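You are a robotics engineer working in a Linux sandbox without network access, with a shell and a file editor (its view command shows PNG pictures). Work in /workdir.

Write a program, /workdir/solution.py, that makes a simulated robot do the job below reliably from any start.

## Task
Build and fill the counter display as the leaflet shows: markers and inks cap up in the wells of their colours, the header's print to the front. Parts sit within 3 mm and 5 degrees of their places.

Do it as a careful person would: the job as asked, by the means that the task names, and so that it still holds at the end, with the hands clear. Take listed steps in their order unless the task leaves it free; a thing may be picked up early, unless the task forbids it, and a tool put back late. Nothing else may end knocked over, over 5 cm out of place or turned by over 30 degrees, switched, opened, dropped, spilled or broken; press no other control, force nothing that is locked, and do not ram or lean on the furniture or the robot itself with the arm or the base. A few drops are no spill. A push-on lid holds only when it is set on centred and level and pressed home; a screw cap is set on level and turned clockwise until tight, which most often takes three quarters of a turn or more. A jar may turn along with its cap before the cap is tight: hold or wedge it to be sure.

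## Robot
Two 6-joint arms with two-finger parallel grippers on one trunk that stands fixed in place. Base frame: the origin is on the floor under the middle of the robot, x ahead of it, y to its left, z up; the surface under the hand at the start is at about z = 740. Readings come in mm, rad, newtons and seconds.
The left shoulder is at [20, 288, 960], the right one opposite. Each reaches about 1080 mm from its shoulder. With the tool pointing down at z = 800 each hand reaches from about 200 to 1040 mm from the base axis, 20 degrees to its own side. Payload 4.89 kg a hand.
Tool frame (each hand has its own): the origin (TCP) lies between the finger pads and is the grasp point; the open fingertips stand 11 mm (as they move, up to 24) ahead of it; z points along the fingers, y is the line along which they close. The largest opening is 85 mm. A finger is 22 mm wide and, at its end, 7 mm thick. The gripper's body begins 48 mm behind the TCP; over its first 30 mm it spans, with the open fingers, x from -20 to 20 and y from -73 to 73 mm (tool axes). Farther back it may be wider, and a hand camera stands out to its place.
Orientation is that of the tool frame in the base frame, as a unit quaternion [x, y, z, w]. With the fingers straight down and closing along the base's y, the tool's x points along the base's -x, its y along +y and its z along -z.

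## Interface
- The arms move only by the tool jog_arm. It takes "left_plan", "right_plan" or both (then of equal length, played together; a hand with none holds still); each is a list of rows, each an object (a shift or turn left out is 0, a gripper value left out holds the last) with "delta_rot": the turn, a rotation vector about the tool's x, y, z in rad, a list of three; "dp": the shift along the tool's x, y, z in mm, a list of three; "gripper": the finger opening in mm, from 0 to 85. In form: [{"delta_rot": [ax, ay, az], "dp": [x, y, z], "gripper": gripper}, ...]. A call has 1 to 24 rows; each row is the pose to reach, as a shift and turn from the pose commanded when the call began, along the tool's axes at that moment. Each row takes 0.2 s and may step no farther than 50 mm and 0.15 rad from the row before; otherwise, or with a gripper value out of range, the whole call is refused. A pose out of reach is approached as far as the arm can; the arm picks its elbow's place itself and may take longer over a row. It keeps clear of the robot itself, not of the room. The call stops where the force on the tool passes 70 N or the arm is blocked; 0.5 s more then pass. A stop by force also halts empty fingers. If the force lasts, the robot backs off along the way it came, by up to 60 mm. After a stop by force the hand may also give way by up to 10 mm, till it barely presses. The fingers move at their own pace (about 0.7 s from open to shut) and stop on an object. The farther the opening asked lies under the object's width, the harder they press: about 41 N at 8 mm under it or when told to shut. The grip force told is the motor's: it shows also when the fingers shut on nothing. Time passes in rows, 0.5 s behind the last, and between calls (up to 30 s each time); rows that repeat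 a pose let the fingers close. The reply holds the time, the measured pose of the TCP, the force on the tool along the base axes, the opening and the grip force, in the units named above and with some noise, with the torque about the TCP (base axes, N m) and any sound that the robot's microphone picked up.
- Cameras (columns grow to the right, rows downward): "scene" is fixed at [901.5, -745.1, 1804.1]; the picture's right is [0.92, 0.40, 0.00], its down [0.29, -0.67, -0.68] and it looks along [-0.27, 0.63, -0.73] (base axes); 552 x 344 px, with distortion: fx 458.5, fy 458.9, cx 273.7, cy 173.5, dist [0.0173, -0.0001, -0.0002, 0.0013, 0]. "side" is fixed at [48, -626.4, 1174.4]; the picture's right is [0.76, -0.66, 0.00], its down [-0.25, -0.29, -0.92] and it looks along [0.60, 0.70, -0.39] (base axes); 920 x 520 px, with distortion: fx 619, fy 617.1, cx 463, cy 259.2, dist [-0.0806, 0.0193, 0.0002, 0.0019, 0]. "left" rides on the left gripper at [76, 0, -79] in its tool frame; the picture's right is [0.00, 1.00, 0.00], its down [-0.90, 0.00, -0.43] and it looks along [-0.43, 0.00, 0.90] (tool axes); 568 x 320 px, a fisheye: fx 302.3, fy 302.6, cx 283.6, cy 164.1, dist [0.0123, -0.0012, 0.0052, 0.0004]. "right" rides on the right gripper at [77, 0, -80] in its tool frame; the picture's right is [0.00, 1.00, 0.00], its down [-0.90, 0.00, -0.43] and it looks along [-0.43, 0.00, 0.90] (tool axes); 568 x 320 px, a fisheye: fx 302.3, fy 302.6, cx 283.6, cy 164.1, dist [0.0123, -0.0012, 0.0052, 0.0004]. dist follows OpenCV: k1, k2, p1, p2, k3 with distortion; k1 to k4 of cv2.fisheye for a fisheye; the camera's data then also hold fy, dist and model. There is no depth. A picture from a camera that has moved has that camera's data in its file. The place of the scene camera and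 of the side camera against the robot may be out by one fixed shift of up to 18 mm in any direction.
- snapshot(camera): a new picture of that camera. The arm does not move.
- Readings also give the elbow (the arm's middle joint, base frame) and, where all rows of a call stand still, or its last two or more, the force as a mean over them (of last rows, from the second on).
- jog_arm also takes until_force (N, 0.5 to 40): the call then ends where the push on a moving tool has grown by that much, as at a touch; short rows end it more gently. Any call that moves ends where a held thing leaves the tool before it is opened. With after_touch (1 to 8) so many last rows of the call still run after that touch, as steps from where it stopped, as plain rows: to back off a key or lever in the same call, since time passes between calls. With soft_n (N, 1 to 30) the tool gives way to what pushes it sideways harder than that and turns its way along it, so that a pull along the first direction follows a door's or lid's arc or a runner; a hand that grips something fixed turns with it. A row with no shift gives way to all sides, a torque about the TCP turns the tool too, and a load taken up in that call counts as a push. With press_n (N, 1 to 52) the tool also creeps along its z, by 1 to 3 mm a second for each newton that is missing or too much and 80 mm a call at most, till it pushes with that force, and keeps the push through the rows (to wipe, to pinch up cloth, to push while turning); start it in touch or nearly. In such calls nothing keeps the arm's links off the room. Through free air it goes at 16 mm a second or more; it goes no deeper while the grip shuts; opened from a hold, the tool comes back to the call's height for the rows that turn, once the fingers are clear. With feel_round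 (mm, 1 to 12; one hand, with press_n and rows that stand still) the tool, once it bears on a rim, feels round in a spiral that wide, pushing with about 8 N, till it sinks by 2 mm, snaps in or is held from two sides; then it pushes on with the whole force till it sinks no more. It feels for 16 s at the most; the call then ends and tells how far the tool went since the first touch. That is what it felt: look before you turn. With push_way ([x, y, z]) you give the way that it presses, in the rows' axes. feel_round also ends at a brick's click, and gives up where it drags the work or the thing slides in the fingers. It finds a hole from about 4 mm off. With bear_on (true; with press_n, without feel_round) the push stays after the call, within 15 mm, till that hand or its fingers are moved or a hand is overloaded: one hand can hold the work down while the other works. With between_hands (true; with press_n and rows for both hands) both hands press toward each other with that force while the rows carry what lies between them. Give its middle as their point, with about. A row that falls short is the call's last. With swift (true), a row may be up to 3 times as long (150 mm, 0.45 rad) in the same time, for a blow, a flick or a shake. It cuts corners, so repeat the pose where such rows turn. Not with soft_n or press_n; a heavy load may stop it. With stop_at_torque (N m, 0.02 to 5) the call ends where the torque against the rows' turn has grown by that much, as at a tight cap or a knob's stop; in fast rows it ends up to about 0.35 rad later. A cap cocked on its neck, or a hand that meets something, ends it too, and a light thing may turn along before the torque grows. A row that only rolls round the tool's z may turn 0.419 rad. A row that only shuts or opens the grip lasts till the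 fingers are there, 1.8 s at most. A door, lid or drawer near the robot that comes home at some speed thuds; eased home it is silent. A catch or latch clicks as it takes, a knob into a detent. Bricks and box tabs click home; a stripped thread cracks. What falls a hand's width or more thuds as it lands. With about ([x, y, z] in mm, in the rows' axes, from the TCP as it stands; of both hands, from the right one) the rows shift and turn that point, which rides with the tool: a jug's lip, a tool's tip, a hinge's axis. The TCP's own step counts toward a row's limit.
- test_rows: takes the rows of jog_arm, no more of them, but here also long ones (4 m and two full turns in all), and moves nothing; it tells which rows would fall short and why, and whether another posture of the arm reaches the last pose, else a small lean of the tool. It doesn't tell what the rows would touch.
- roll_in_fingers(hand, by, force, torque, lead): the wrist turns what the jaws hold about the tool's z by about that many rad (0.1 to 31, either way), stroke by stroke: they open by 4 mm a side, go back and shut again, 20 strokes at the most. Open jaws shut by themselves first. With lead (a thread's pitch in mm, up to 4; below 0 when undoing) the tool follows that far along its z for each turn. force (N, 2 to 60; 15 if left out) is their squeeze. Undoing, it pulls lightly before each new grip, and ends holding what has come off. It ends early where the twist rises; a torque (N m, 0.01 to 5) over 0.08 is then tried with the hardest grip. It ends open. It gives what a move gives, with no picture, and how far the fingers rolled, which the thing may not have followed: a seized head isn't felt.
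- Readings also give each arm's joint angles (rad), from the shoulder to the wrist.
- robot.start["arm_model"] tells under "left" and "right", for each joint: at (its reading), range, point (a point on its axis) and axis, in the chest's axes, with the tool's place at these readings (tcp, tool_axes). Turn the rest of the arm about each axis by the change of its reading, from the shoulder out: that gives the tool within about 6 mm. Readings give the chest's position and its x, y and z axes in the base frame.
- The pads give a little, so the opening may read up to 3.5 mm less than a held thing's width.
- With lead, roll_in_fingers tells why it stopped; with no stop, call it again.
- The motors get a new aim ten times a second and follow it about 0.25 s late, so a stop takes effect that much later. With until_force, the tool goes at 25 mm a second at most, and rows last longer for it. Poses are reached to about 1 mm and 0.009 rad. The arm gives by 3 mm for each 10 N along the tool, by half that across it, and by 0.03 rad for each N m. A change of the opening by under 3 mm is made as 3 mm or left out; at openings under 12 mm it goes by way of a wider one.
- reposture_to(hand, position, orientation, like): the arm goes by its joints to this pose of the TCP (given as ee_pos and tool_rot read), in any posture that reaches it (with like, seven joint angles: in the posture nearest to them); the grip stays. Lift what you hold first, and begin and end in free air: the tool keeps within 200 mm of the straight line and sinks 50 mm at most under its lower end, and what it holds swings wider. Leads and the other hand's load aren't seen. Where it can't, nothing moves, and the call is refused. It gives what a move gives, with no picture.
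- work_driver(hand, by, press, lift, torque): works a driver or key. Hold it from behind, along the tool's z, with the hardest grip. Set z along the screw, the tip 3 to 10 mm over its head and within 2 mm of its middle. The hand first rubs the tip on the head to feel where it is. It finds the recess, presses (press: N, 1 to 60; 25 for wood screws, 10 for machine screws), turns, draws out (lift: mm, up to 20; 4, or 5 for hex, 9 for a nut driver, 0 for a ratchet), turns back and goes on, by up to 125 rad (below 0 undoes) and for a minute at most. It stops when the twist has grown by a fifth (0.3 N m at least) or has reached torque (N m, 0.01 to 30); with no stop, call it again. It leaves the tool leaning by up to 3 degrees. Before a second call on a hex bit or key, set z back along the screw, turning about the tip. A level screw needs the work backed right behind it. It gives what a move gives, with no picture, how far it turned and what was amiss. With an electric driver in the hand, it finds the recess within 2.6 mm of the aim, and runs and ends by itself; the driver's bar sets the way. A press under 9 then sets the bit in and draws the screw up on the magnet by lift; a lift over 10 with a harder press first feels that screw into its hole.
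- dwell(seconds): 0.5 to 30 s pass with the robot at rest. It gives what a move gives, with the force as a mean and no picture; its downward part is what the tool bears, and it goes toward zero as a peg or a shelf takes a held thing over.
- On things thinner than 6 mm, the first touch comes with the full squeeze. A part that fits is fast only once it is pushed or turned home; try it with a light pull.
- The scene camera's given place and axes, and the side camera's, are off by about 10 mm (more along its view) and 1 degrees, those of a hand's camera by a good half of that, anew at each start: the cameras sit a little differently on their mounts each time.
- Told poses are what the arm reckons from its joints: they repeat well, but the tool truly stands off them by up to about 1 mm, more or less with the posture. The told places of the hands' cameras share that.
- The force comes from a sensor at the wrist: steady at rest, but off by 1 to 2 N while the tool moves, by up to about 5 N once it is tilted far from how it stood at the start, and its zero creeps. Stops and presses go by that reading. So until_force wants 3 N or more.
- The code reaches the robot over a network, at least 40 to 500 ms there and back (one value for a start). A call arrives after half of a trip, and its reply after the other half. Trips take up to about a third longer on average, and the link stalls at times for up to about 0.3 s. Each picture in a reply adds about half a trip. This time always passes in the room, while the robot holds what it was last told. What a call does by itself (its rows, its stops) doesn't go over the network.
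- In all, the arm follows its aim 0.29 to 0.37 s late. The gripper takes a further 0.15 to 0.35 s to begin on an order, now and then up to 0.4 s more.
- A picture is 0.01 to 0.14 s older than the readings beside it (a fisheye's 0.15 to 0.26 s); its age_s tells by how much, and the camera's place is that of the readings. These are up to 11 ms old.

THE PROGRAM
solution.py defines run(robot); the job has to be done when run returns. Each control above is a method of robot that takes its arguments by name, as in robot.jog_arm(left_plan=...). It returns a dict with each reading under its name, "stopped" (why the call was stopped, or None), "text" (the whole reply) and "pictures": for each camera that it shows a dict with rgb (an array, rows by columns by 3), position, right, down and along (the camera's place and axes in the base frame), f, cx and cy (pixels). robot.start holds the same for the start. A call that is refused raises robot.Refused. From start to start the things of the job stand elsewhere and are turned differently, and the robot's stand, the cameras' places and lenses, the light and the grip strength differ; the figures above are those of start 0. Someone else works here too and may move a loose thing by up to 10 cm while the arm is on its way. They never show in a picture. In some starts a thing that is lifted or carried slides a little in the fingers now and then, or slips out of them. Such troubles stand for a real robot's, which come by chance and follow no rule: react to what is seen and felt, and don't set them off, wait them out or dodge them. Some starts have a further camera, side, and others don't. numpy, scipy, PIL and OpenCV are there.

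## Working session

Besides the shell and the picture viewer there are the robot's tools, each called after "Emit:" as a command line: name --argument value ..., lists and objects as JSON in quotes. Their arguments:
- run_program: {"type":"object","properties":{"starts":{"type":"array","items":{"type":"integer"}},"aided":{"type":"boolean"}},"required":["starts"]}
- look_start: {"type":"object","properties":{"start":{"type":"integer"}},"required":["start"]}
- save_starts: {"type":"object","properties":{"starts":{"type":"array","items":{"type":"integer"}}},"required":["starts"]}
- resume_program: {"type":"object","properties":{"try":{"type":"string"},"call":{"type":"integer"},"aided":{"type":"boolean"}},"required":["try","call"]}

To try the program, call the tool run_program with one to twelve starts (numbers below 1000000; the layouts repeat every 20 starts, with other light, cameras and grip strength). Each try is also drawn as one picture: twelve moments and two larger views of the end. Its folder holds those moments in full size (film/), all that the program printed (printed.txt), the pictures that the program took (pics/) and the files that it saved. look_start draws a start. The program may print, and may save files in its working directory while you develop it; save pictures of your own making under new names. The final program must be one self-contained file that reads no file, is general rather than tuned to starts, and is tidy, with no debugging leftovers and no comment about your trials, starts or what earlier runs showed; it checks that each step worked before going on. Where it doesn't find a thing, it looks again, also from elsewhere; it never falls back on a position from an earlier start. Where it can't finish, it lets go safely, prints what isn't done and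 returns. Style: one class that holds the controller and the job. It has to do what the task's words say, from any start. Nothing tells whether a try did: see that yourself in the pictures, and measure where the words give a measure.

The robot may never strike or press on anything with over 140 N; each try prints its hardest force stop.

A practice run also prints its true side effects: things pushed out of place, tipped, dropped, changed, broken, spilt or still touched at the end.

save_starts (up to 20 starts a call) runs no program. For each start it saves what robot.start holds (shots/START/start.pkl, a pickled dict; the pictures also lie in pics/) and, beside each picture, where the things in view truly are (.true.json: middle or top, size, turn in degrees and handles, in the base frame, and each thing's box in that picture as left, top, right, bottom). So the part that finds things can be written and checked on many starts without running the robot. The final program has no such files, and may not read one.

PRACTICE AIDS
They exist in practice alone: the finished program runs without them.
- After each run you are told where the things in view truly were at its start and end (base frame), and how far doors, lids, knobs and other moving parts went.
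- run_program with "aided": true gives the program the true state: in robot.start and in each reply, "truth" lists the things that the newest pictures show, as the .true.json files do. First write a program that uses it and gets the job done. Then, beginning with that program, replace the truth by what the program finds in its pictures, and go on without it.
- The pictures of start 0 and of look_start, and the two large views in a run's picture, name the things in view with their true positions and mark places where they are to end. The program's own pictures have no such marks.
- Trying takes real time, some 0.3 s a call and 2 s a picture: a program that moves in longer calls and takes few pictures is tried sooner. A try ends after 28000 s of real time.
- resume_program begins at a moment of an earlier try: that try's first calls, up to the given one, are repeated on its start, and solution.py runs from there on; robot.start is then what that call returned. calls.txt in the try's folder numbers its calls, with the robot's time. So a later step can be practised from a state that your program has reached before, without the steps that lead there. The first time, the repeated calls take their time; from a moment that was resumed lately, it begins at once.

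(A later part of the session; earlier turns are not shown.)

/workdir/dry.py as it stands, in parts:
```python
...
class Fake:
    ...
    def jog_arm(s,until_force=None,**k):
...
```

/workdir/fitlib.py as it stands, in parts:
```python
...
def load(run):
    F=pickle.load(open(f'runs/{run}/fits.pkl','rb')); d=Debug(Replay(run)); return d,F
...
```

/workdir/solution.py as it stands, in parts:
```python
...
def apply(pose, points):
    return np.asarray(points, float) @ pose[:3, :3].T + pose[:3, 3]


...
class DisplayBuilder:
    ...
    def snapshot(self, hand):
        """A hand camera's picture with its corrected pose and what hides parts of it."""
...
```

Emit:
run_program --starts '[1000,1001,1002,1003,1006,1008,1012,1013,1014,1015,1016,1017]' --aided true

```text
start 1000: the program ran to its end; ended at 174 s after 125 calls; force stops 0; side effects: none; picture: runs/019_start1000/film.png
truly, at the start (base frame, mm): white display base middle [553.0, 16.0, 752.0], turned -49.0 degrees; teal side cheek middle [620.0, 395.0, 783.0], turned -90.0 degrees; teal side cheek middle [620.0, 305.0, 783.0], turned -90.0 degrees; printed header board middle [668.0, 350.0, 844.0], turned -90.0 degrees; teal marker bridge middle [480.0, 355.0, 759.0], turned -90.0 degrees; black refill marker middle [663.0, -240.0, 811.0], turned -90.0 degrees; blue refill marker middle [608.0, -295.0, 811.0], turned -90.0 degrees; green refill marker middle [608.0, -185.0, 811.0], turned -90.0 degrees; orange refill marker middle [663.0, -295.0, 811.0], turned -90.0 degrees; red refill marker middle [663.0, -185.0, 811.0], turned -90.0 degrees; purple refill marker middle [608.0, -240.0, 811.0], turned -90.0 degrees; black ink refill middle [445.0, -343.0, 777.0], turned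 -97.0 degrees; blue ink refill middle [460.0, -224.0, 777.0], turned -97.0 degrees; red ink refill middle [452.0, -284.0, 777.0], turned -97.0 degrees; ink bottle tray middle [452.0, -284.0, 746.0], turned -97.0 degrees; leaflet middle [863.0, 157.0, 873.0], turned -101.0 degrees
truly, at the end (base frame, mm): white display base middle [553.0, 16.0, 752.0], turned -49.0 degrees; teal side cheek middle [620.0, 395.0, 783.0], turned -90.0 degrees; teal side cheek middle [620.0, 305.0, 783.0], turned -90.0 degrees; printed header board middle [594.0, 53.0, 846.0], turned -49.0 degrees; teal marker bridge middle [480.0, 355.0, 759.0], turned -90.0 degrees; black refill marker middle [663.0, -240.0, 811.0], turned -90.0 degrees; blue refill marker middle [608.0, -295.0, 811.0], turned -90.0 degrees; green refill marker middle [608.0, -185.0, 811.0], turned -90.0 degrees; orange refill marker middle [663.0, -295.0, 811.0], turned -90.0 degrees; red refill marker middle [663.0, -185.0, 811.0], turned -90.0 degrees; purple refill marker middle [608.0, -240.0, 811.0], turned -90.0 degrees; black ink refill middle [445.0, -343.0, 777.0], turned -97.0 degrees; blue ink refill middle [460.0, -224.0, 777.0], turned -97.0 degrees; red ink refill middle [452.0, -284.0, 777.0], turned -97.0 degrees; ink bottle tray middle [452.0, -284.0, 746.0], turned -97.0 degrees
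header tries 1 before: true off -0.0 tilt 0 across 0.3; after: true off -0.8 tilt 0; seen lean-0.6
Not done: first cheek, second cheek, bridge, black marker, blue marker, green marker, orange marker, red marker, purple marker, black ink, blue ink, red ink

start 1001: the program ran to its end; ended at 211 s after 153 calls; force stops 0; side effects: none; picture: runs/019_start1001/film.png
truly, at the start (base frame, mm): white display base middle [459.0, -69.0, 752.0], turned 91.0 degrees; teal side cheek middle [570.0, 295.0, 783.0], turned -90.0 degrees; teal side cheek middle [570.0, 205.0, 783.0], turned -90.0 degrees; printed header board middle [618.0, 250.0, 844.0], turned -90.0 degrees; teal marker bridge middle [430.0, 255.0, 759.0], turned -90.0 degrees; black refill marker middle [613.0, -340.0, 811.0], turned -90.0 degrees; blue refill marker middle [558.0, -395.0, 811.0], turned -90.0 degrees; green refill marker middle [558.0, -285.0, 811.0], turned -90.0 degrees; orange refill marker middle [613.0, -395.0, 811.0], turned -90.0 degrees; red refill marker middle [613.0, -285.0, 811.0], turned -90.0 degrees; purple refill marker middle [558.0, -340.0, 811.0], turned -90.0 degrees; black ink refill middle [466.0, -386.0, 777.0], turned -63.0 degrees; blue ink refill middle [412.0, -278.0, 777.0], turned -63.0 degrees; red ink refill middle [439.0, -332.0, 777.0], turned -63.0 degrees; ink bottle tray middle [439.0, -332.0, 746.0], turned -63.0 degrees; leaflet middle [771.0, -175.0, 873.0], turned -82.0 degrees
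truly, at the end (base frame, mm): white display base middle [459.0, -68.0, 752.0], turned 91.0 degrees; teal side cheek middle [570.0, 295.0, 783.0], turned -90.0 degrees; teal side cheek middle [570.0, 205.0, 783.0], turned -90.0 degrees; printed header board middle [405.0, -69.0, 846.0], turned 91.0 degrees; teal marker bridge middle [430.0, 255.0, 759.0], turned -90.0 degrees; black refill marker middle [613.0, -340.0, 811.0], turned -90.0 degrees; blue refill marker middle [558.0, -395.0, 811.0], turned -90.0 degrees; green refill marker middle [558.0, -285.0, 811.0], turned -90.0 degrees; orange refill marker middle [613.0, -395.0, 811.0], turned -90.0 degrees; red refill marker middle [613.0, -285.0, 811.0], turned -90.0 degrees; purple refill marker middle [558.0, -340.0, 811.0], turned -90.0 degrees; black ink refill middle [466.0, -386.0, 777.0], turned -63.0 degrees; blue ink refill middle [412.0, -278.0, 777.0], turned -63.0 degrees; red ink refill middle [439.0, -332.0, 777.0], turned -63.0 degrees; ink bottle tray middle [439.0, -332.0, 746.0], turned -63.0 degrees
header: it has moved
header tries 1 before: true off 0.0 tilt 0 across -0.3; after: true off -2.0 tilt 1; seen lean-0.8
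Not done: first cheek, second cheek, bridge, black marker, blue marker, green marker, orange marker, red marker, purple marker, black ink, blue ink, red ink

start 1002: the program ran to its end; ended at 182 s after 123 calls; force stops 0; side effects: none; picture: runs/019_start1002/film.png
truly, at the start (base frame, mm): white display base middle [526.0, -80.0, 752.0], turned 127.0 degrees; teal side cheek middle [620.0, 295.0, 783.0], turned -90.0 degrees; teal side cheek middle [620.0, 205.0, 783.0], turned -90.0 degrees; printed header board middle [668.0, 250.0, 844.0], turned -90.0 degrees; teal marker bridge middle [480.0, 255.0, 759.0], turned -90.0 degrees; black refill marker middle [663.0, -340.0, 811.0], turned -90.0 degrees; blue refill marker middle [608.0, -395.0, 811.0], turned -90.0 degrees; green refill marker middle [608.0, -285.0, 811.0], turned -90.0 degrees; orange refill marker middle [663.0, -395.0, 811.0], turned -90.0 degrees; red refill marker middle [663.0, -285.0, 811.0], turned -90.0 degrees; purple refill marker middle [608.0, -340.0, 811.0], turned -90.0 degrees; black ink refill middle [495.0, -457.0, 777.0], turned -87.0 degrees; blue ink refill middle [490.0, -337.0, 777.0], turned -87.0 degrees; red ink refill middle [493.0, -397.0, 777.0], turned -87.0 degrees; ink bottle tray middle [493.0, -397.0, 746.0], turned -87.0 degrees; leaflet middle [873.0, 15.0, 873.0], turned -94.0 degrees
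truly, at the end (base frame, mm): white display base middle [526.0, -80.0, 752.0], turned 127.0 degrees; teal side cheek middle [620.0, 295.0, 783.0], turned -90.0 degrees; teal side cheek middle [620.0, 205.0, 783.0], turned -90.0 degrees; printed header board middle [484.0, -112.0, 846.0], turned 127.0 degrees; teal marker bridge middle [480.0, 255.0, 759.0], turned -90.0 degrees; black refill marker middle [663.0, -340.0, 811.0], turned -90.0 degrees; blue refill marker middle [608.0, -395.0, 811.0], turned -90.0 degrees; green refill marker middle [608.0, -285.0, 811.0], turned -90.0 degrees; orange refill marker middle [663.0, -395.0, 811.0], turned -90.0 degrees; red refill marker middle [663.0, -285.0, 811.0], turned -90.0 degrees; purple refill marker middle [608.0, -340.0, 811.0], turned -90.0 degrees; black ink refill middle [495.0, -457.0, 777.0], turned -87.0 degrees; blue ink refill middle [490.0, -337.0, 777.0], turned -87.0 degrees; red ink refill middle [493.0, -397.0, 777.0], turned -87.0 degrees; ink bottle tray middle [493.0, -397.0, 746.0], turned -87.0 degrees
header tries 1 before: true off 4.6 tilt 2 across 0.9; after: true off -3.2 tilt 2; seen lean-2.2
Not done: first cheek, second cheek, bridge, black marker, blue marker, green marker, orange marker, red marker, purple marker, black ink, blue ink, red ink

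start 1003: the program ran to its end; ended at 304 s after 152 calls; force stops 0; side effects: none; picture: runs/019_start1003/film.png
truly, at the start (base frame, mm): white display base middle [588.0, -49.0, 752.0], turned -167.0 degrees; teal side cheek middle [670.0, 245.0, 783.0], turned -90.0 degrees; teal side cheek middle [670.0, 155.0, 783.0], turned -90.0 degrees; printed header board middle [718.0, 200.0, 844.0], turned -90.0 degrees; teal marker bridge middle [530.0, 205.0, 759.0], turned -90.0 degrees; black refill marker middle [713.0, -390.0, 811.0], turned -90.0 degrees; blue refill marker middle [658.0, -445.0, 811.0], turned -90.0 degrees; green refill marker middle [658.0, -335.0, 811.0], turned -90.0 degrees; orange refill marker middle [713.0, -445.0, 811.0], turned -90.0 degrees; red refill marker middle [713.0, -335.0, 811.0], turned -90.0 degrees; purple refill marker middle [658.0, -390.0, 811.0], turned -90.0 degrees; black ink refill middle [578.0, -380.0, 777.0], turned -53.0 degrees; blue ink refill middle [506.0, -284.0, 777.0], turned -53.0 degrees; red ink refill middle [542.0, -332.0, 777.0], turned -53.0 degrees; ink bottle tray middle [542.0, -332.0, 746.0], turned -53.0 degrees
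truly, at the end (base frame, mm): white display base middle [588.0, -49.0, 752.0], turned -167.0 degrees; teal side cheek middle [670.0, 245.0, 783.0], turned -90.0 degrees; teal side cheek middle [670.0, 155.0, 783.0], turned -90.0 degrees; printed header board middle [600.0, -102.0, 846.0], turned -167.0 degrees; teal marker bridge middle [530.0, 205.0, 759.0], turned -90.0 degrees; black refill marker middle [713.0, -390.0, 811.0], turned -90.0 degrees; blue refill marker middle [658.0, -445.0, 811.0], turned -90.0 degrees; green refill marker middle [658.0, -335.0, 811.0], turned -90.0 degrees; orange refill marker middle [713.0, -445.0, 811.0], turned -90.0 degrees; red refill marker middle [713.0, -335.0, 811.0], turned -90.0 degrees; purple refill marker middle [658.0, -390.0, 811.0], turned -90.0 degrees; black ink refill middle [578.0, -380.0, 777.0], turned -53.0 degrees; blue ink refill middle [506.0, -284.0, 777.0], turned -53.0 degrees; red ink refill middle [542.0, -332.0, 777.0], turned -53.0 degrees; ink bottle tray middle [542.0, -332.0, 746.0], turned -53.0 degrees
header tries 1 before: true off 3.4 tilt 2 across 1.2; after: true off -1.7 tilt 1; seen lean-1.2
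Not done: first cheek, second cheek, bridge, black marker, blue marker, green marker, orange marker, red marker, purple marker, black ink, blue ink, red ink

start 1006: the program ran to its end; ended at 233 s after 129 calls; force stops 0; side effects: none; picture: runs/019_start1006/film.png
truly, at the start (base frame, mm): white display base middle [434.0, -29.0, 752.0], turned -6.0 degrees; teal side cheek middle [520.0, 345.0, 783.0], turned -90.0 degrees; teal side cheek middle [520.0, 255.0, 783.0], turned -90.0 degrees; printed header board middle [568.0, 300.0, 844.0], turned -90.0 degrees; teal marker bridge middle [380.0, 305.0, 759.0], turned -90.0 degrees; black refill marker middle [562.0, -290.0, 811.0], turned -90.0 degrees; blue refill marker middle [507.0, -345.0, 811.0], turned -90.0 degrees; green refill marker middle [507.0, -235.0, 811.0], turned -90.0 degrees; orange refill marker middle [562.0, -345.0, 811.0], turned -90.0 degrees; red refill marker middle [562.0, -235.0, 811.0], turned -90.0 degrees; purple refill marker middle [507.0, -290.0, 811.0], turned -90.0 degrees; black ink refill middle [329.0, -382.0, 777.0], turned -85.0 degrees; blue ink refill middle [319.0, -262.0, 777.0], turned -85.0 degrees; red ink refill middle [324.0, -322.0, 777.0], turned -85.0 degrees; leaflet middle [750.0, -102.0, 873.0], turned -84.0 degrees
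truly, at the end (base frame, mm): white display base middle [434.0, -29.0, 752.0], turned -6.0 degrees; teal side cheek middle [520.0, 345.0, 783.0], turned -90.0 degrees; teal side cheek middle [520.0, 255.0, 783.0], turned -90.0 degrees; printed header board middle [440.0, 26.0, 846.0], turned -6.0 degrees; teal marker bridge middle [380.0, 305.0, 759.0], turned -90.0 degrees; black refill marker middle [562.0, -290.0, 811.0], turned -90.0 degrees; blue refill marker middle [507.0, -345.0, 811.0], turned -90.0 degrees; green refill marker middle [507.0, -235.0, 811.0], turned -90.0 degrees; orange refill marker middle [562.0, -345.0, 811.0], turned -90.0 degrees; red refill marker middle [562.0, -235.0, 811.0], turned -90.0 degrees; purple refill marker middle [507.0, -290.0, 811.0], turned -90.0 degrees; black ink refill middle [329.0, -382.0, 777.0], turned -85.0 degrees; blue ink refill middle [319.0, -262.0, 777.0], turned -85.0 degrees; red ink refill middle [324.0, -322.0, 777.0], turned -85.0 degrees; ink bottle tray middle [324.0, -322.0, 746.0], turned -85.0 degrees
header tries 1 before: true off 4.4 tilt 2 across -0.5; after: true off -0.7 tilt 0; seen lean-0.5
Not done: first cheek, second cheek, bridge, black marker, blue marker, green marker, orange marker, red marker, purple marker, black ink, blue ink, red ink

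start 1008: the program ran to its end; ended at 172 s after 120 calls; force stops 0; side effects: none; picture: runs/019_start1008/film.png
truly, at the start (base frame, mm): white display base middle [516.0, 21.0, 752.0], turned 86.0 degrees; teal side cheek middle [620.0, 345.0, 783.0], turned -90.0 degrees; teal side cheek middle [620.0, 255.0, 783.0], turned -90.0 degrees; printed header board middle [668.0, 300.0, 844.0], turned -90.0 degrees; teal marker bridge middle [480.0, 305.0, 759.0], turned -90.0 degrees; black refill marker middle [663.0, -290.0, 811.0], turned -90.0 degrees; blue refill marker middle [608.0, -345.0, 811.0], turned -90.0 degrees; green refill marker middle [608.0, -235.0, 811.0], turned -90.0 degrees; orange refill marker middle [663.0, -345.0, 811.0], turned -90.0 degrees; red refill marker middle [663.0, -235.0, 811.0], turned -90.0 degrees; purple refill marker middle [608.0, -290.0, 811.0], turned -90.0 degrees; black ink refill middle [522.0, -316.0, 777.0], turned -94.0 degrees; blue ink refill middle [530.0, -196.0, 777.0], turned -94.0 degrees; red ink refill middle [526.0, -256.0, 777.0], turned -94.0 degrees; ink bottle tray middle [526.0, -256.0, 746.0], turned -94.0 degrees; leaflet middle [891.0, -28.0, 873.0], turned -100.0 degrees
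truly, at the end (base frame, mm): white display base middle [516.0, 21.0, 752.0], turned 86.0 degrees; teal side cheek middle [620.0, 345.0, 783.0], turned -90.0 degrees; teal side cheek middle [620.0, 255.0, 783.0], turned -90.0 degrees; printed header board middle [464.0, 25.0, 846.0], turned 86.0 degrees; teal marker bridge middle [480.0, 305.0, 759.0], turned -90.0 degrees; black refill marker middle [663.0, -290.0, 811.0], turned -90.0 degrees; blue refill marker middle [608.0, -345.0, 811.0], turned -90.0 degrees; green refill marker middle [608.0, -235.0, 811.0], turned -90.0 degrees; orange refill marker middle [663.0, -345.0, 811.0], turned -90.0 degrees; red refill marker middle [663.0, -235.0, 811.0], turned -90.0 degrees; purple refill marker middle [608.0, -290.0, 811.0], turned -90.0 degrees; black ink refill middle [522.0, -316.0, 777.0], turned -94.0 degrees; blue ink refill middle [530.0, -196.0, 777.0], turned -94.0 degrees; red ink refill middle [526.0, -256.0, 777.0], turned -94.0 degrees; ink bottle tray middle [526.0, -256.0, 746.0], turned -94.0 degrees
header tries 1 before: true off 0.1 tilt 0 across -0.9; after: true off -3.8 tilt 2; seen lean-2.1
Not done: first cheek, second cheek, bridge, black marker, blue marker, green marker, orange marker, red marker, purple marker, black ink, blue ink, red ink

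start 1012: the program ran to its end; ended at 217 s after 124 calls; force stops 0; side effects: none; picture: runs/019_start1012/film.png
truly, at the start (base frame, mm): white display base middle [483.0, 57.0, 752.0], turned -48.0 degrees; teal side cheek middle [570.0, 395.0, 783.0], turned -90.0 degrees; teal side cheek middle [570.0, 305.0, 783.0], turned -90.0 degrees; printed header board middle [618.0, 350.0, 844.0], turned -90.0 degrees; teal marker bridge middle [430.0, 355.0, 759.0], turned -90.0 degrees; black refill marker middle [612.0, -240.0, 811.0], turned -90.0 degrees; blue refill marker middle [557.0, -295.0, 811.0], turned -90.0 degrees; green refill marker middle [557.0, -185.0, 811.0], turned -90.0 degrees; orange refill marker middle [612.0, -295.0, 811.0], turned -90.0 degrees; red refill marker middle [612.0, -185.0, 811.0], turned -90.0 degrees; purple refill marker middle [557.0, -240.0, 811.0], turned -90.0 degrees; black ink refill middle [445.0, -274.0, 777.0], turned -97.0 degrees; blue ink refill middle [460.0, -155.0, 777.0], turned -97.0 degrees; red ink refill middle [453.0, -214.0, 777.0], turned -97.0 degrees; ink bottle tray middle [453.0, -214.0, 746.0], turned -97.0 degrees; leaflet middle [795.0, 29.0, 873.0], turned -88.0 degrees
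truly, at the end (base frame, mm): white display base middle [483.0, 57.0, 752.0], turned -48.0 degrees; teal side cheek middle [570.0, 395.0, 783.0], turned -90.0 degrees; teal side cheek middle [570.0, 305.0, 783.0], turned -90.0 degrees; printed header board middle [523.0, 94.0, 846.0], turned -48.0 degrees; teal marker bridge middle [430.0, 355.0, 759.0], turned -90.0 degrees; black refill marker middle [612.0, -240.0, 811.0], turned -90.0 degrees; blue refill marker middle [557.0, -295.0, 811.0], turned -90.0 degrees; green refill marker middle [557.0, -185.0, 811.0], turned -90.0 degrees; orange refill marker middle [612.0, -295.0, 811.0], turned -90.0 degrees; red refill marker middle [612.0, -185.0, 811.0], turned -90.0 degrees; purple refill marker middle [557.0, -240.0, 811.0], turned -90.0 degrees; black ink refill middle [445.0, -274.0, 777.0], turned -97.0 degrees; blue ink refill middle [460.0, -155.0, 777.0], turned -97.0 degrees; red ink refill middle [453.0, -214.0, 777.0], turned -97.0 degrees; ink bottle tray middle [453.0, -214.0, 746.0], turned -97.0 degrees
header tries 1 push3 before: true off -3.6 tilt 2 across 0.5; after: true off -1.5 tilt 1; seen lean-0.6
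Not done: first cheek, second cheek, bridge, black marker, blue marker, green marker, orange marker, red marker, purple marker, black ink, blue ink, red ink

start 1013: the program ran to its end; ended at 230 s after 158 calls; force stops 0; side effects: none; picture: runs/019_start1013/film.png
truly, at the start (base frame, mm): white display base middle [528.0, -33.0, 752.0], turned -5.0 degrees; teal side cheek middle [620.0, 395.0, 783.0], turned -90.0 degrees; teal side cheek middle [620.0, 305.0, 783.0], turned -90.0 degrees; printed header board middle [668.0, 350.0, 844.0], turned -90.0 degrees; teal marker bridge middle [480.0, 355.0, 759.0], turned -90.0 degrees; black refill marker middle [662.0, -240.0, 811.0], turned -90.0 degrees; blue refill marker middle [607.0, -295.0, 811.0], turned -90.0 degrees; green refill marker middle [607.0, -185.0, 811.0], turned -90.0 degrees; orange refill marker middle [662.0, -295.0, 811.0], turned -90.0 degrees; red refill marker middle [662.0, -185.0, 811.0], turned -90.0 degrees; purple refill marker middle [607.0, -240.0, 811.0], turned -90.0 degrees; black ink refill middle [527.0, -328.0, 777.0], turned -75.0 degrees; blue ink refill middle [495.0, -212.0, 777.0], turned -75.0 degrees; red ink refill middle [511.0, -270.0, 777.0], turned -75.0 degrees; leaflet middle [806.0, 136.0, 873.0], turned -87.0 degrees; ink bottle tray middle [511.0, -270.0, 746.0], turned -75.0 degrees
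truly, at the end (base frame, mm): white display base middle [528.0, -33.0, 752.0], turned -5.0 degrees; teal side cheek middle [620.0, 395.0, 783.0], turned -90.0 degrees; teal side cheek middle [620.0, 305.0, 783.0], turned -90.0 degrees; printed header board middle [534.0, 25.0, 846.0], turned -5.0 degrees; teal marker bridge middle [480.0, 355.0, 759.0], turned -90.0 degrees; black refill marker middle [662.0, -240.0, 811.0], turned -90.0 degrees; blue refill marker middle [607.0, -295.0, 811.0], turned -90.0 degrees; green refill marker middle [607.0, -185.0, 811.0], turned -90.0 degrees; orange refill marker middle [662.0, -295.0, 811.0], turned -90.0 degrees; red refill marker middle [662.0, -185.0, 811.0], turned -90.0 degrees; purple refill marker middle [607.0, -240.0, 811.0], turned -90.0 degrees; black ink refill middle [527.0, -328.0, 777.0], turned -75.0 degrees; blue ink refill middle [495.0, -212.0, 777.0], turned -75.0 degrees; red ink refill middle [511.0, -270.0, 777.0], turned -75.0 degrees; ink bottle tray middle [511.0, -270.0, 746.0], turned -75.0 degrees
header: it has moved
header tries 2 before: true off -0.7 tilt 1 across -1.0; after: true off 2.3 tilt 2; seen lean1.6
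Not done: first cheek, second cheek, bridge, black marker, blue marker, green marker, orange marker, red marker, purple marker, black ink, blue ink, red ink

start 1014: the program ran to its end; ended at 193 s after 123 calls; force stops 0; side effects: none; picture: runs/019_start1014/film.png
truly, at the start (base frame, mm): white display base middle [555.0, -39.0, 752.0], turned 126.0 degrees; teal side cheek middle [570.0, 295.0, 783.0], turned -90.0 degrees; teal side cheek middle [570.0, 205.0, 783.0], turned -90.0 degrees; printed header board middle [618.0, 250.0, 844.0], turned -90.0 degrees; teal marker bridge middle [430.0, 255.0, 759.0], turned -90.0 degrees; black refill marker middle [613.0, -340.0, 811.0], turned -90.0 degrees; blue refill marker middle [558.0, -395.0, 811.0], turned -90.0 degrees; green refill marker middle [558.0, -285.0, 811.0], turned -90.0 degrees; orange refill marker middle [613.0, -395.0, 811.0], turned -90.0 degrees; red refill marker middle [613.0, -285.0, 811.0], turned -90.0 degrees; purple refill marker middle [558.0, -340.0, 811.0], turned -90.0 degrees; black ink refill middle [364.0, -384.0, 777.0], turned -91.0 degrees; blue ink refill middle [366.0, -264.0, 777.0], turned -91.0 degrees; red ink refill middle [365.0, -324.0, 777.0], turned -91.0 degrees; ink bottle tray middle [365.0, -324.0, 746.0], turned -91.0 degrees; leaflet middle [855.0, -60.0, 873.0], turned -94.0 degrees
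truly, at the end (base frame, mm): white display base middle [555.0, -39.0, 752.0], turned 126.0 degrees; teal side cheek middle [570.0, 295.0, 783.0], turned -90.0 degrees; teal side cheek middle [570.0, 205.0, 783.0], turned -90.0 degrees; printed header board middle [513.0, -70.0, 846.0], turned 126.0 degrees; teal marker bridge middle [430.0, 255.0, 759.0], turned -90.0 degrees; black refill marker middle [613.0, -340.0, 811.0], turned -90.0 degrees; blue refill marker middle [558.0, -395.0, 811.0], turned -90.0 degrees; green refill marker middle [558.0, -285.0, 811.0], turned -90.0 degrees; orange refill marker middle [613.0, -395.0, 811.0], turned -90.0 degrees; red refill marker middle [613.0, -285.0, 811.0], turned -90.0 degrees; purple refill marker middle [558.0, -340.0, 811.0], turned -90.0 degrees; black ink refill middle [364.0, -384.0, 777.0], turned -91.0 degrees; blue ink refill middle [366.0, -264.0, 777.0], turned -91.0 degrees; red ink refill middle [365.0, -324.0, 777.0], turned -91.0 degrees; ink bottle tray middle [365.0, -324.0, 746.0], turned -91.0 degrees
header tries 1 before: true off 1.2 tilt 1 across -0.7; after: true off -3.8 tilt 2; seen lean-2.6
Not done: first cheek, second cheek, bridge, black marker, blue marker, green marker, orange marker, red marker, purple marker, black ink, blue ink, red ink

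start 1015: the program ran to its end; ended at 221 s after 133 calls; force stops 0; side effects: none; picture: runs/019_start1015/film.png
truly, at the start (base frame, mm): white display base middle [500.0, 47.0, 752.0], turned 45.0 degrees; teal side cheek middle [570.0, 395.0, 783.0], turned -90.0 degrees; teal side cheek middle [570.0, 305.0, 783.0], turned -90.0 degrees; printed header board middle [618.0, 350.0, 844.0], turned -90.0 degrees; teal marker bridge middle [430.0, 355.0, 759.0], turned -90.0 degrees; black refill marker middle [612.0, -240.0, 811.0], turned -90.0 degrees; blue refill marker middle [557.0, -295.0, 811.0], turned -90.0 degrees; green refill marker middle [557.0, -185.0, 811.0], turned -90.0 degrees; orange refill marker middle [612.0, -295.0, 811.0], turned -90.0 degrees; red refill marker middle [612.0, -185.0, 811.0], turned -90.0 degrees; purple refill marker middle [557.0, -240.0, 811.0], turned -90.0 degrees; black ink refill middle [386.0, -315.0, 777.0], turned -112.0 degrees; blue ink refill middle [431.0, -204.0, 777.0], turned -112.0 degrees; red ink refill middle [408.0, -260.0, 777.0], turned -112.0 degrees; leaflet middle [804.0, 68.0, 873.0], turned -102.0 degrees; ink bottle tray middle [408.0, -260.0, 746.0], turned -112.0 degrees
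truly, at the end (base frame, mm): white display base middle [500.0, 47.0, 752.0], turned 45.0 degrees; teal side cheek middle [570.0, 395.0, 783.0], turned -90.0 degrees; teal side cheek middle [570.0, 305.0, 783.0], turned -90.0 degrees; printed header board middle [460.0, 85.0, 846.0], turned 45.0 degrees; teal marker bridge middle [430.0, 355.0, 759.0], turned -90.0 degrees; black refill marker middle [612.0, -240.0, 811.0], turned -90.0 degrees; blue refill marker middle [557.0, -295.0, 811.0], turned -90.0 degrees; green refill marker middle [557.0, -185.0, 811.0], turned -90.0 degrees; orange refill marker middle [612.0, -295.0, 811.0], turned -90.0 degrees; red refill marker middle [612.0, -185.0, 811.0], turned -90.0 degrees; purple refill marker middle [557.0, -240.0, 811.0], turned -90.0 degrees; black ink refill middle [386.0, -315.0, 777.0], turned -112.0 degrees; blue ink refill middle [431.0, -204.0, 777.0], turned -112.0 degrees; red ink refill middle [408.0, -260.0, 777.0], turned -112.0 degrees; ink bottle tray middle [408.0, -260.0, 746.0], turned -112.0 degrees
header tries 2 push2 feel-18 before: true off 3.4 tilt 2 across 0.1; after: true off -0.8 tilt 0; seen lean-0.6
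Not done: first cheek, second cheek, bridge, black marker, blue marker, green marker, orange marker, red marker, purple marker, black ink, blue ink, red ink

start 1016: the program ran to its end; ended at 197 s after 120 calls; force stops 0; side effects: none; picture: runs/019_start1016/film.png
truly, at the start (base frame, mm): white display base middle [544.0, 8.0, 752.0], turned 75.0 degrees; teal side cheek middle [520.0, 345.0, 783.0], turned -90.0 degrees; teal side cheek middle [520.0, 255.0, 783.0], turned -90.0 degrees; printed header board middle [568.0, 300.0, 844.0], turned -90.0 degrees; teal marker bridge middle [380.0, 305.0, 759.0], turned -90.0 degrees; black refill marker middle [562.0, -290.0, 811.0], turned -90.0 degrees; blue refill marker middle [507.0, -345.0, 811.0], turned -90.0 degrees; green refill marker middle [507.0, -235.0, 811.0], turned -90.0 degrees; orange refill marker middle [562.0, -345.0, 811.0], turned -90.0 degrees; red refill marker middle [562.0, -235.0, 811.0], turned -90.0 degrees; purple refill marker middle [507.0, -290.0, 811.0], turned -90.0 degrees; black ink refill middle [356.0, -344.0, 777.0], turned -120.0 degrees; blue ink refill middle [416.0, -240.0, 777.0], turned -120.0 degrees; red ink refill middle [386.0, -292.0, 777.0], turned -120.0 degrees; leaflet middle [779.0, -42.0, 873.0], turned -94.0 degrees; ink bottle tray middle [386.0, -292.0, 746.0], turned -120.0 degrees
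truly, at the end (base frame, mm): white display base middle [544.0, 8.0, 752.0], turned 75.0 degrees; teal side cheek middle [520.0, 345.0, 783.0], turned -90.0 degrees; teal side cheek middle [520.0, 255.0, 783.0], turned -90.0 degrees; printed header board middle [493.0, 21.0, 846.0], turned 75.0 degrees; teal marker bridge middle [380.0, 305.0, 759.0], turned -90.0 degrees; black refill marker middle [562.0, -290.0, 811.0], turned -90.0 degrees; blue refill marker middle [507.0, -345.0, 811.0], turned -90.0 degrees; green refill marker middle [507.0, -235.0, 811.0], turned -90.0 degrees; orange refill marker middle [562.0, -345.0, 811.0], turned -90.0 degrees; red refill marker middle [562.0, -235.0, 811.0], turned -90.0 degrees; purple refill marker middle [507.0, -290.0, 811.0], turned -90.0 degrees; black ink refill middle [356.0, -344.0, 777.0], turned -120.0 degrees; blue ink refill middle [416.0, -240.0, 777.0], turned -120.0 degrees; red ink refill middle [386.0, -292.0, 777.0], turned -120.0 degrees; ink bottle tray middle [386.0, -292.0, 746.0], turned -120.0 degrees
header tries 1 before: true off 3.9 tilt 2 across -0.6; after: true off -3.4 tilt 2; seen lean-2.2
Not done: first cheek, second cheek, bridge, black marker, blue marker, green marker, orange marker, red marker, purple marker, black ink, blue ink, red ink

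start 1017: the program ran to its end; ended at 184 s after 126 calls; force stops 0; side effects: none; picture: runs/019_start1017/film.png
truly, at the start (base frame, mm): white display base middle [572.0, 41.0, 752.0], turned 115.0 degrees; teal side cheek middle [570.0, 395.0, 783.0], turned -90.0 degrees; teal side cheek middle [570.0, 305.0, 783.0], turned -90.0 degrees; printed header board middle [618.0, 350.0, 844.0], turned -90.0 degrees; teal marker bridge middle [430.0, 355.0, 759.0], turned -90.0 degrees; black refill marker middle [612.0, -240.0, 811.0], turned -90.0 degrees; blue refill marker middle [557.0, -295.0, 811.0], turned -90.0 degrees; green refill marker middle [557.0, -185.0, 811.0], turned -90.0 degrees; orange refill marker middle [612.0, -295.0, 811.0], turned -90.0 degrees; red refill marker middle [612.0, -185.0, 811.0], turned -90.0 degrees; purple refill marker middle [557.0, -240.0, 811.0], turned -90.0 degrees; black ink refill middle [448.0, -310.0, 777.0], turned -88.0 degrees; blue ink refill middle [444.0, -190.0, 777.0], turned -88.0 degrees; red ink refill middle [446.0, -250.0, 777.0], turned -88.0 degrees; ink bottle tray middle [446.0, -250.0, 746.0], turned -88.0 degrees; leaflet middle [829.0, -33.0, 873.0], turned -94.0 degrees
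truly, at the end (base frame, mm): white display base middle [572.0, 41.0, 752.0], turned 115.0 degrees; teal side cheek middle [570.0, 395.0, 783.0], turned -90.0 degrees; teal side cheek middle [570.0, 305.0, 783.0], turned -90.0 degrees; printed header board middle [523.0, 17.0, 846.0], turned 115.0 degrees; teal marker bridge middle [430.0, 355.0, 759.0], turned -90.0 degrees; black refill marker middle [612.0, -240.0, 811.0], turned -90.0 degrees; blue refill marker middle [557.0, -295.0, 811.0], turned -90.0 degrees; green refill marker middle [557.0, -185.0, 811.0], turned -90.0 degrees; orange refill marker middle [612.0, -295.0, 811.0], turned -90.0 degrees; red refill marker middle [612.0, -185.0, 811.0], turned -90.0 degrees; purple refill marker middle [557.0, -240.0, 811.0], turned -90.0 degrees; black ink refill middle [448.0, -310.0, 777.0], turned -88.0 degrees; blue ink refill middle [444.0, -190.0, 777.0], turned -88.0 degrees; red ink refill middle [446.0, -250.0, 777.0], turned -88.0 degrees; ink bottle tray middle [446.0, -250.0, 746.0], turned -88.0 degrees
header tries 1 push5 before: true off -3.7 tilt 2 across 0.7; after: true off -1.4 tilt 1; seen lean-1.0
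Not done: first cheek, second cheek, bridge, black marker, blue marker, green marker, orange marker, red marker, purple marker, black ink, blue ink, red ink
```

```bash
cd /workdir && cat > hs.py <<'EOF'
import pickle,sys,glob,numpy as np
from scipy.spatial.transform import Rotation as R
np.set_printoptions(suppress=True,precision=1)
for d in sorted(glob.glob(f'runs/{sys.argv[1]}*')):
    log=pickle.load(open(d+'/log.pkl','rb'))
    # last release
    idx=[i for i,(n,kw,r) in enumerate(log) if n=='jog_arm' and any(row.get('gripper')==34 for k,v in kw.items() if k.endswith('plan') for row in v)]
    i0=idx[-1]
    out=[]
    for n,kw,r in log[i0:]:
        if n!='jog_arm' or 'left_plan' not in kw: continue
        T=r.get('truth') or T
        b=[t for t in T if 'base' in t['name']]; h=[t for t in T if 'header' in t['name']]
        if b: B=b[0]
        yaw=np.radians(B['turn_deg'] if 'turn_deg' in B else B['turn']); y=np.array([-np.sin(yaw),np.cos(yaw),0])
        p=np.array(r['left_ee_pos']); M=R.from_quat(r['left_tool_rot']).as_matrix()
        if p[2]>960: break
        out.append(f"{(p-B['centre'])@y-56:5.1f}/{(np.array(h[0]['centre'])-B['centre'])@y-56:4.1f}" if h else '?')
    print(d[-4:],f"op {r['left_opening']:.1f} roll {np.degrees(M[:,2]@y):.1f} yaw {np.degrees(np.arcsin(M[:,0]@y)):.1f}",*out)
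print(B)
EOF
python hs.py 019
```

```text
Traceback (most recent call last):
  File "/workdir/hs.py", line 15, in <module>
    yaw=np.radians(B['turn_deg'] if 'turn_deg' in B else B['turn']); y=np.array([-np.sin(yaw),np.cos(yaw),0])
                                                         ~^^^^^^^^
KeyError: 'turn'
```

```bash
cd /workdir && python - <<'EOF'
import pickle
log=pickle.load(open('/workdir/runs/019_start1000/log.pkl','rb'))
print(log[-1][2]['truth'][0])
EOF
cat hl.py | head -20
```

```text
{'name': 'white display base', 'centre': [553.0, 16.0, 752.0], 'size': [260.0, 140.0, 24.0], 'yaw': -49.0, 'tilt': 0, 'foot_top_z': [740.0, 764.0]}
"""Header releases: sideways force and moment before opening, true offset after."""
import glob,pickle,sys,numpy as np
from scipy.spatial.transform import Rotation as R
np.set_printoptions(suppress=True,precision=2,linewidth=200)
for p in sorted(sum([glob.glob(f'runs/{a}*/log.pkl') for a in sys.argv[1:]],[])):
    L=pickle.load(open(p,'rb')); prev=None; free=None; truth={}
    for i,(n,kw,r) in enumerate(L):
        for t in r.get('truth',[]): truth[t['name']]=t
        if 'left_opening' not in r: continue
        if r['left_opening']<8 and r['left_ee_pos'][2]>950 and not r.get('stopped'): free=r
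        if prev and prev['left_opening']<8 and r['left_opening']>12 and free and 'white display base' in truth:
            b=truth['white display base']; yaw=np.radians(b['turn'] if 'turn' in b else b['yaw']); ey=np.array([-np.sin(yaw),np.cos(yaw),0]); ex=np.array([np.cos(yaw),np.sin(yaw),0])
            T=dict(truth)
            for m in L[i:i+6]:
                for t in m[2].get('truth',[]): T[t['name']]=t
            h=T['printed header board']; off=np.array(h['centre'])-T['white display base']['centre']-56*ey
            F=np.array(prev['left_contact_force'])-free['left_contact_force']; M=np.array(prev['left_moment'])-free['left_moment']
            F2=np.array(prev['left_contact_force'])-L[i+1][2]['left_contact_force']; M2=np.array(prev['left_moment'])-L[i+1][2]['left_moment']
            tcp=np.array(prev['left_ee_pos'])-b['centre']-56*ey; z=R.from_quat(prev['left_tool_rot']).as_matrix()[:,2]
            print(p.split('/')[1],i,f"Fy {F@ey:5.1f} {F2@ey:5.1f} Fz {F[2]:5.1f} Mx {M@ex:6.2f} {M2@ex:6.2f} My {M2@ey:6.2f} tcp y {tcp@ey:5.1f} x {tcp@ex:5.1f} toollean {-57.3*z@ey:5.1f} | off y {off@ey:5.1f} x {off@ex:5.1f} tilt {h['tilt']}")
```

```bash
cd /workdir && sed -i "s/B\['turn_deg'\] if 'turn_deg' in B else B\['turn'\]/B['yaw']/; /^print(B)/d" hs.py && python hs.py 019
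```

```text
1000 op 34.0 roll -0.1 yaw 0.7   1.1/-0.0  21.4/ 2.8 -16.2/-0.8   0.7/-0.8
1001 op 34.1 roll -0.2 yaw 0.2  -0.5/-1.0  20.5/ 3.0 -17.4/-2.0   0.2/-2.0
1002 op 34.1 roll -0.1 yaw 0.1   0.6/ 4.6  21.0/ 4.6 -18.3/-3.2  -0.5/-3.2
1003 op 34.0 roll 0.1 yaw -0.4   0.3/ 3.4  20.3/ 3.4 -17.8/-1.7  -1.0/-1.7
1006 op 34.0 roll -0.2 yaw 0.7   1.2/ 4.4  22.3/ 4.4 -14.6/ 0.3   1.6/-0.7
1008 op 34.0 roll -0.0 yaw -0.5   0.5/ 0.1  22.0/ 4.2 -15.9/-0.9   1.3/-3.8
1012 op 34.0 roll -0.2 yaw 0.4  -0.2/-3.6  19.8/ 3.5 -17.1/-1.5  -1.4/-1.5
1013 op 34.0 roll 0.0 yaw 0.0  -0.2/-0.7  21.5/ 4.3 -16.0/-0.7   1.1/ 2.3
1014 op 34.1 roll -0.1 yaw -0.0   0.6/ 1.2  21.7/ 3.4 -15.7/-3.0   1.6/-3.8
1015 op 34.0 roll -0.2 yaw -0.5   0.4/ 3.4  20.2/ 3.4 -16.3/-0.8  -1.1/-0.8
1016 op 34.0 roll 0.0 yaw 0.5   0.4/ 3.9  21.9/ 3.9 -16.7/-3.4   1.5/-3.4
1017 op 33.8 roll 0.1 yaw -0.1  -0.4/-3.7  19.5/ 3.9 -18.0/-1.4  -1.2/-1.4
```

```bash
cd /workdir && python hl.py 014 015 018 | cut -c1-140; grep -h "^header tries" runs/01[458]*/printed.txt | tr '\n' ';'
```

```text
014_start100 537 Fy  -1.6  -1.2 Fz   0.9 Mx  -0.22  -0.27 My   0.05 tcp y   2.0 x  -0.3 toollean   0.4 | off y   1.5 x  -0.1 tilt 1
014_start101 592 Fy  -1.7  -1.8 Fz   0.3 Mx  -0.33  -0.33 My  -0.21 tcp y   3.3 x  -2.6 toollean   0.5 | off y   3.0 x  -1.0 tilt 2
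014_start101 623 Fy   1.8   1.7 Fz   1.5 Mx   0.21   0.20 My   0.11 tcp y  -3.2 x  -1.2 toollean  -0.5 | off y  -4.0 x  -0.1 tilt 2
014_start101 650 Fy  -2.0  -2.2 Fz   0.5 Mx  -0.36  -0.35 My   0.04 tcp y   3.6 x  -1.2 toollean   0.5 | off y   2.0 x  -1.0 tilt 1
014_start105 538 Fy  -1.7  -1.2 Fz   1.3 Mx  -0.11  -0.20 My   0.02 tcp y   0.2 x   0.6 toollean  -0.2 | off y   1.3 x   0.8 tilt 1
014_start108 545 Fy  -2.5  -1.9 Fz   1.4 Mx  -0.41  -0.49 My  -0.09 tcp y   1.9 x  -0.2 toollean   0.3 | off y   2.1 x  -0.1 tilt 1
014_start108 573 Fy   2.6   3.0 Fz   0.9 Mx   0.53   0.47 My  -0.04 tcp y  -3.9 x  -0.5 toollean  -0.7 | off y  -2.9 x  -0.7 tilt 2
014_start108 599 Fy  -0.6   0.1 Fz   1.7 Mx   0.01  -0.09 My   0.05 tcp y   0.9 x  -0.1 toollean   0.3 | off y   1.1 x   0.0 tilt 1
014_start110 538 Fy  -2.2  -2.5 Fz   1.9 Mx  -0.35  -0.30 My  -0.01 tcp y   2.5 x   0.2 toollean   0.4 | off y   2.7 x   0.1 tilt 2
014_start110 565 Fy   0.7  -0.5 Fz   1.9 Mx   0.14   0.33 My  -0.09 tcp y  -1.2 x  -3.0 toollean  -0.3 | off y  -0.8 x  -0.6 tilt 1
014_start112 531 Fy  -0.8  -0.6 Fz   1.8 Mx  -0.17  -0.19 My   0.10 tcp y   1.9 x  -0.4 toollean   0.2 | off y   1.4 x  -0.5 tilt 1
014_start114 536 Fy  -1.4  -1.1 Fz   1.2 Mx  -0.15  -0.23 My  -0.03 tcp y   2.5 x  -1.2 toollean   0.2 | off y   1.8 x  -1.3 tilt 1
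014_start115 555 Fy  -0.7  -0.4 Fz   1.3 Mx  -0.04  -0.10 My  -0.10 tcp y   0.9 x  -0.7 toollean   0.1 | off y   1.3 x  -0.7 tilt 0
014_start17 539 Fy  -1.6  -1.5 Fz   1.5 Mx  -0.24  -0.24 My  -0.05 tcp y   1.9 x   1.0 toollean   0.4 | off y   1.3 x   0.2 tilt 1
014_start42 525 Fy  -1.5  -1.3 Fz   1.2 Mx  -0.14  -0.16 My  -0.07 tcp y   1.4 x   0.6 toollean   0.0 | off y  -3.8 x   0.5 tilt 2
014_start42 553 Fy   1.0   1.2 Fz   0.5 Mx   0.19   0.14 My  -0.01 tcp y  -2.0 x   0.3 toollean  -0.4 | off y  -2.4 x   0.3 tilt 1
014_start42 576 Fy  -0.7  -1.1 Fz   1.0 Mx  -0.16  -0.12 My   0.02 tcp y   1.5 x   0.4 toollean   0.2 | off y   1.2 x   0.5 tilt 0
015_start103 733 Fy  -1.4  -1.1 Fz   1.3 Mx  -0.29  -0.32 My   0.00 tcp y   2.0 x   2.4 toollean   0.4 | off y   1.3 x   0.9 tilt 1
015_start107 730 Fy  -1.1  -1.1 Fz   2.4 Mx  -0.31  -0.31 My   0.01 tcp y   2.1 x   0.4 toollean   0.2 | off y   1.6 x   0.8 tilt 1
015_start116 736 Fy  -0.6  -1.1 Fz   0.9 Mx  -0.29  -0.22 My   0.08 tcp y   2.4 x   1.7 toollean   0.1 | off y   1.7 x  -1.0 tilt 1
015_start122 750 Fy  -1.6  -1.8 Fz   1.5 Mx  -0.32  -0.32 My   0.03 tcp y   2.0 x   1.6 toollean   0.1 | off y   2.0 x   1.1 tilt 1
015_start126 764 Fy  -1.8  -1.5 Fz   0.0 Mx  -0.30  -0.34 My   0.20 tcp y   2.7 x   0.3 toollean   0.2 | off y   2.3 x  -0.1 tilt 1
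018_start1000 565 Fy  -2.1  -1.1 Fz   1.0 Mx  -0.17  -0.31 My   0.14 tcp y   2.7 x   1.1 toollean  -0.1 | off y   2.1 x   0.2 tilt 1
018_start1001 541 Fy  -0.7  -0.8 Fz   0.8 Mx  -0.12  -0.12 My   0.10 tcp y   1.5 x   1.5 toollean   0.5 | off y   3.0 x   0.0 tilt 2
018_start1001 573 Fy   0.7   1.0 Fz   1.1 Mx   0.07   0.01 My   0.05 tcp y  -2.7 x   1.5 toollean  -0.4 | off y  -2.0 x  -1.1 tilt 1
018_start1002 538 Fy  -0.9  -0.6 Fz   0.7 Mx  -0.13  -0.17 My   0.04 tcp y   1.6 x   0.8 toollean   0.0 | off y   1.2 x   0.5 tilt 1
018_start1003 560 Fy  -0.8  -0.8 Fz   1.4 Mx  -0.07  -0.09 My  -0.02 tcp y   2.7 x  -0.3 toollean   0.6 | off y   1.3 x   0.9 tilt 1
018_start1005 559 Fy  -1.4  -1.3 Fz   1.4 Mx  -0.20  -0.21 My   0.00 tcp y   0.7 x   0.6 toollean   0.0 | off y   0.3 x   0.5 tilt 0
018_start1006 592 Fy  -2.9  -3.3 Fz   1.5 Mx  -0.32  -0.26 My  -0.16 tcp y   2.3 x  -0.6 toollean   0.2 | off y   3.4 x   0.8 tilt 2
018_start1006 622 Fy   0.2   0.1 Fz   1.1 Mx   0.19   0.20 My  -0.22 tcp y   0.5 x   0.6 toollean   0.1 | off y  -2.7 x   0.4 tilt 2
018_start1006 647 Fy  -1.8  -2.0 Fz   1.1 Mx  -0.24  -0.20 My  -0.16 tcp y   2.9 x   0.4 toollean   0.5 | off y   1.4 x   1.0 tilt 1
018_start1006 670 Fy   0.8   0.7 Fz   0.8 Mx   0.00   0.03 My   0.01 tcp y  -0.6 x   0.1 toollean  -0.2 | off y   3.5 x   1.8 tilt 2
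018_start1007 534 Fy  -2.8  -2.4 Fz   1.2 Mx  -0.37  -0.44 My   0.05 tcp y   2.2 x  -0.3 toollean   0.4 | off y   2.2 x  -1.1 tilt 1
018_start1008 550 Fy  -1.8  -1.6 Fz   1.1 Mx  -0.10  -0.13 My   0.32 tcp y   2.6 x   1.2 toollean   0.3 | off y   2.2 x   0.9 tilt 1
018_start1009 547 Fy  -0.0  -0.8 Fz   1.8 Mx  -0.26  -0.14 My  -0.14 tcp y   2.0 x  -0.5 toollean   0.2 | off y   1.7 x  -1.0 tilt 1
018_start1010 542 Fy  -2.1  -2.2 Fz   1.8 Mx  -0.38  -0.36 My  -0.32 tcp y   2.9 x   0.3 toollean   0.1 | off y   2.7 x   0.1 tilt 1
018_start1011 547 Fy  -1.6  -0.9 Fz   1.5 Mx  -0.21  -0.30 My  -0.03 tcp y   2.8 x   1.0 toollean   0.4 | off y   2.1 x   0.1 tilt 1
header tries 1 lean1.0;header tries 2 feel-16 lean2.1 lean-2.4 lean1.0;header tries 1 lean0.8;header tries 1 lean1.3 lean-2.3 lean0.7;header tries 1 push2 lean2.2 lean-1.2;header tries 1 lean0.9;header tries 1 lean0.6;header tries 1 lean0.7;header tries 1 lean1.1;header tries 2 slid4 slid8 slid9 lean-2.3 lean-1.6 lean0.5;header tries 1 push2 lean0.8;header tries 1 lean0.8;header tries 1 lean0.8;header tries 2 push2 lean1.0;header tries 1 lean1.2;header tries 1 lean1.0;header tries 1 lean2.3 lean-0.8;header tries 1 lean0.5;header tries 1 lean0.6;header tries 2 lean0.8;header tries 2 feel-15 lean2.2 lean-2.4 lean1.3 lean1.8;header tries 1 lean1.1;header tries 1 lean0.6;header tries 2 lean1.2;header tries 1 lean0.8;
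```

```bash
cd /workdir && for s in 1008 1013 1016 1002; do grep -n "gripper" runs/019_start$s/calls.txt | tail -2 | cut -c1-150; tail -22 runs/019_start$s/calls.txt | cut -c1-60 | tr '\n' ';'; echo; done | head -30
cat > exp_h.py <<'EOF'
import numpy as np
from scipy.spatial.transform import Rotation as R
def run(robot):
    st=[robot.start]; T={}
    def note(r):
        for t in r.get('truth',[]): T[t['name']]=t
    note(robot.snapshot(camera='left')); note(robot.snapshot(camera='scene'))
    B=T['white display base']; yaw=np.radians(B['yaw']); y=np.array([-np.sin(yaw),np.cos(yaw),0])
    def jog(rows):
        st[0]=robot.jog_arm(left_plan=rows); note(st[0])
    jog([dict(gripper=34)]*2)
    p0=np.array(st[0]['left_ee_pos']); M0=R.from_quat(st[0]['left_tool_rot'])
    def go(s,step):
        while True:
            p=np.array(st[0]['left_ee_pos']); M=R.from_quat(st[0]['left_tool_rot'])
            d=M.inv().apply(p0+s*y-p); n=int(np.linalg.norm(d)/step)+1; rv=(M.inv()*M0).as_rotvec()
            rows=[dict(dp=(d*(k+1)/n).tolist(),delta_rot=(rv*(k+1)/n).tolist()) for k in range(min(n,22))]
            jog(rows+rows[-1:])
            if n<=22: return
    def off(): return (np.array(T['printed header board']['centre'])-T['white display base']['centre'])@y-56
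    def at(): return (np.array(st[0]['left_ee_pos'])-p0)@y
    for op,step in ((34,2),(34,0.5),(12,0.5)):
        jog([dict(gripper=op)]*3); play=(op-4)/2; out=[]
        for side in (1,-1):
            for back in (1,2,3,4):
                go(side*(play+6),3); a=off()
                go(-side*(play-6),3)
                go(-side*(play+back),step); b=off(); q=at()
                go(0,2); robot.dwell(seconds=3); jog([dict(dp=[0,0,0])]); 
                out.append(f'{abs(q)-play:.1f}:{b:.1f}>{off():.1f}')
        print(op,step,*out)
EOF
cp exp_h.py solution.py
```

```text
99 136.7 s snapshot;100 138.9 s jog_arm;101 140.1 s jog_arm;102 141.2 s jog_arm;103 144.4 s jog_arm;104 146.0 s jog_arm;105 146.9 s jog_arm;106 146.9 s snapshot;107 147.1 s snapshot;108 150.4 s jog_arm;109 155.3 s jog_arm;110 158.1 s jog_arm;111 158.1 s snapshot;112 158.3 s snapshot;113 160.3 s jog_arm;114 160.3 s snapshot;115 160.5 s snapshot;116 163.4 s jog_arm;117 164.8 s jog_arm;118 167.4 s jog_arm;119 168.7 s jog_arm;120 172.1 s jog_arm;
137 191.7 s snapshot;138 194.7 s jog_arm;139 195.9 s jog_arm;140 197.1 s jog_arm;141 200.3 s jog_arm;142 201.7 s jog_arm;143 202.7 s jog_arm;144 202.8 s snapshot;145 203.1 s snapshot;146 206.7 s jog_arm;147 211.5 s jog_arm;148 214.3 s jog_arm;149 214.4 s snapshot;150 214.7 s snapshot;151 216.7 s jog_arm;152 216.9 s snapshot;153 217.1 s snapshot;154 220.5 s jog_arm;155 221.9 s jog_arm;156 225.9 s jog_arm;157 227.4 s jog_arm;158 230.4 s jog_arm;
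99 155.3 s snapshot;100 157.7 s jog_arm;101 159.0 s jog_arm;102 160.2 s jog_arm;103 163.6 s jog_arm;104 165.2 s jog_arm;105 166.3 s jog_arm;106 166.5 s snapshot;107 166.8 s snapshot;108 170.3 s jog_arm;109 175.3 s jog_arm;110 178.2 s jog_arm;111 178.4 s snapshot;112 178.7 s snapshot;113 180.9 s jog_arm;114 181.1 s snapshot;115 181.4 s snapshot;116 184.7 s jog_arm;117 186.2 s jog_arm;118 191.2 s jog_arm;119 192.7 s jog_arm;120 196.6 s jog_arm;
102 146.9 s jog_arm;103 148.1 s jog_arm;104 149.2 s jog_arm;105 150.4 s jog_arm;106 153.8 s jog_arm;107 155.3 s jog_arm;108 156.3 s jog_arm;109 156.4 s snapshot;110 156.6 s snapshot;111 159.9 s jog_arm;112 164.9 s jog_arm;113 167.7 s jog_arm;114 167.8 s snapshot;115 168.0 s snapshot;116 170.0 s jog_arm;117 170.1 s snapshot;118 170.3 s snapshot;119 173.5 s jog_arm;120 174.9 s jog_arm;121 177.4 s jog_arm;122 178.8 s jog_arm;123 182.4 s jog_arm;
```

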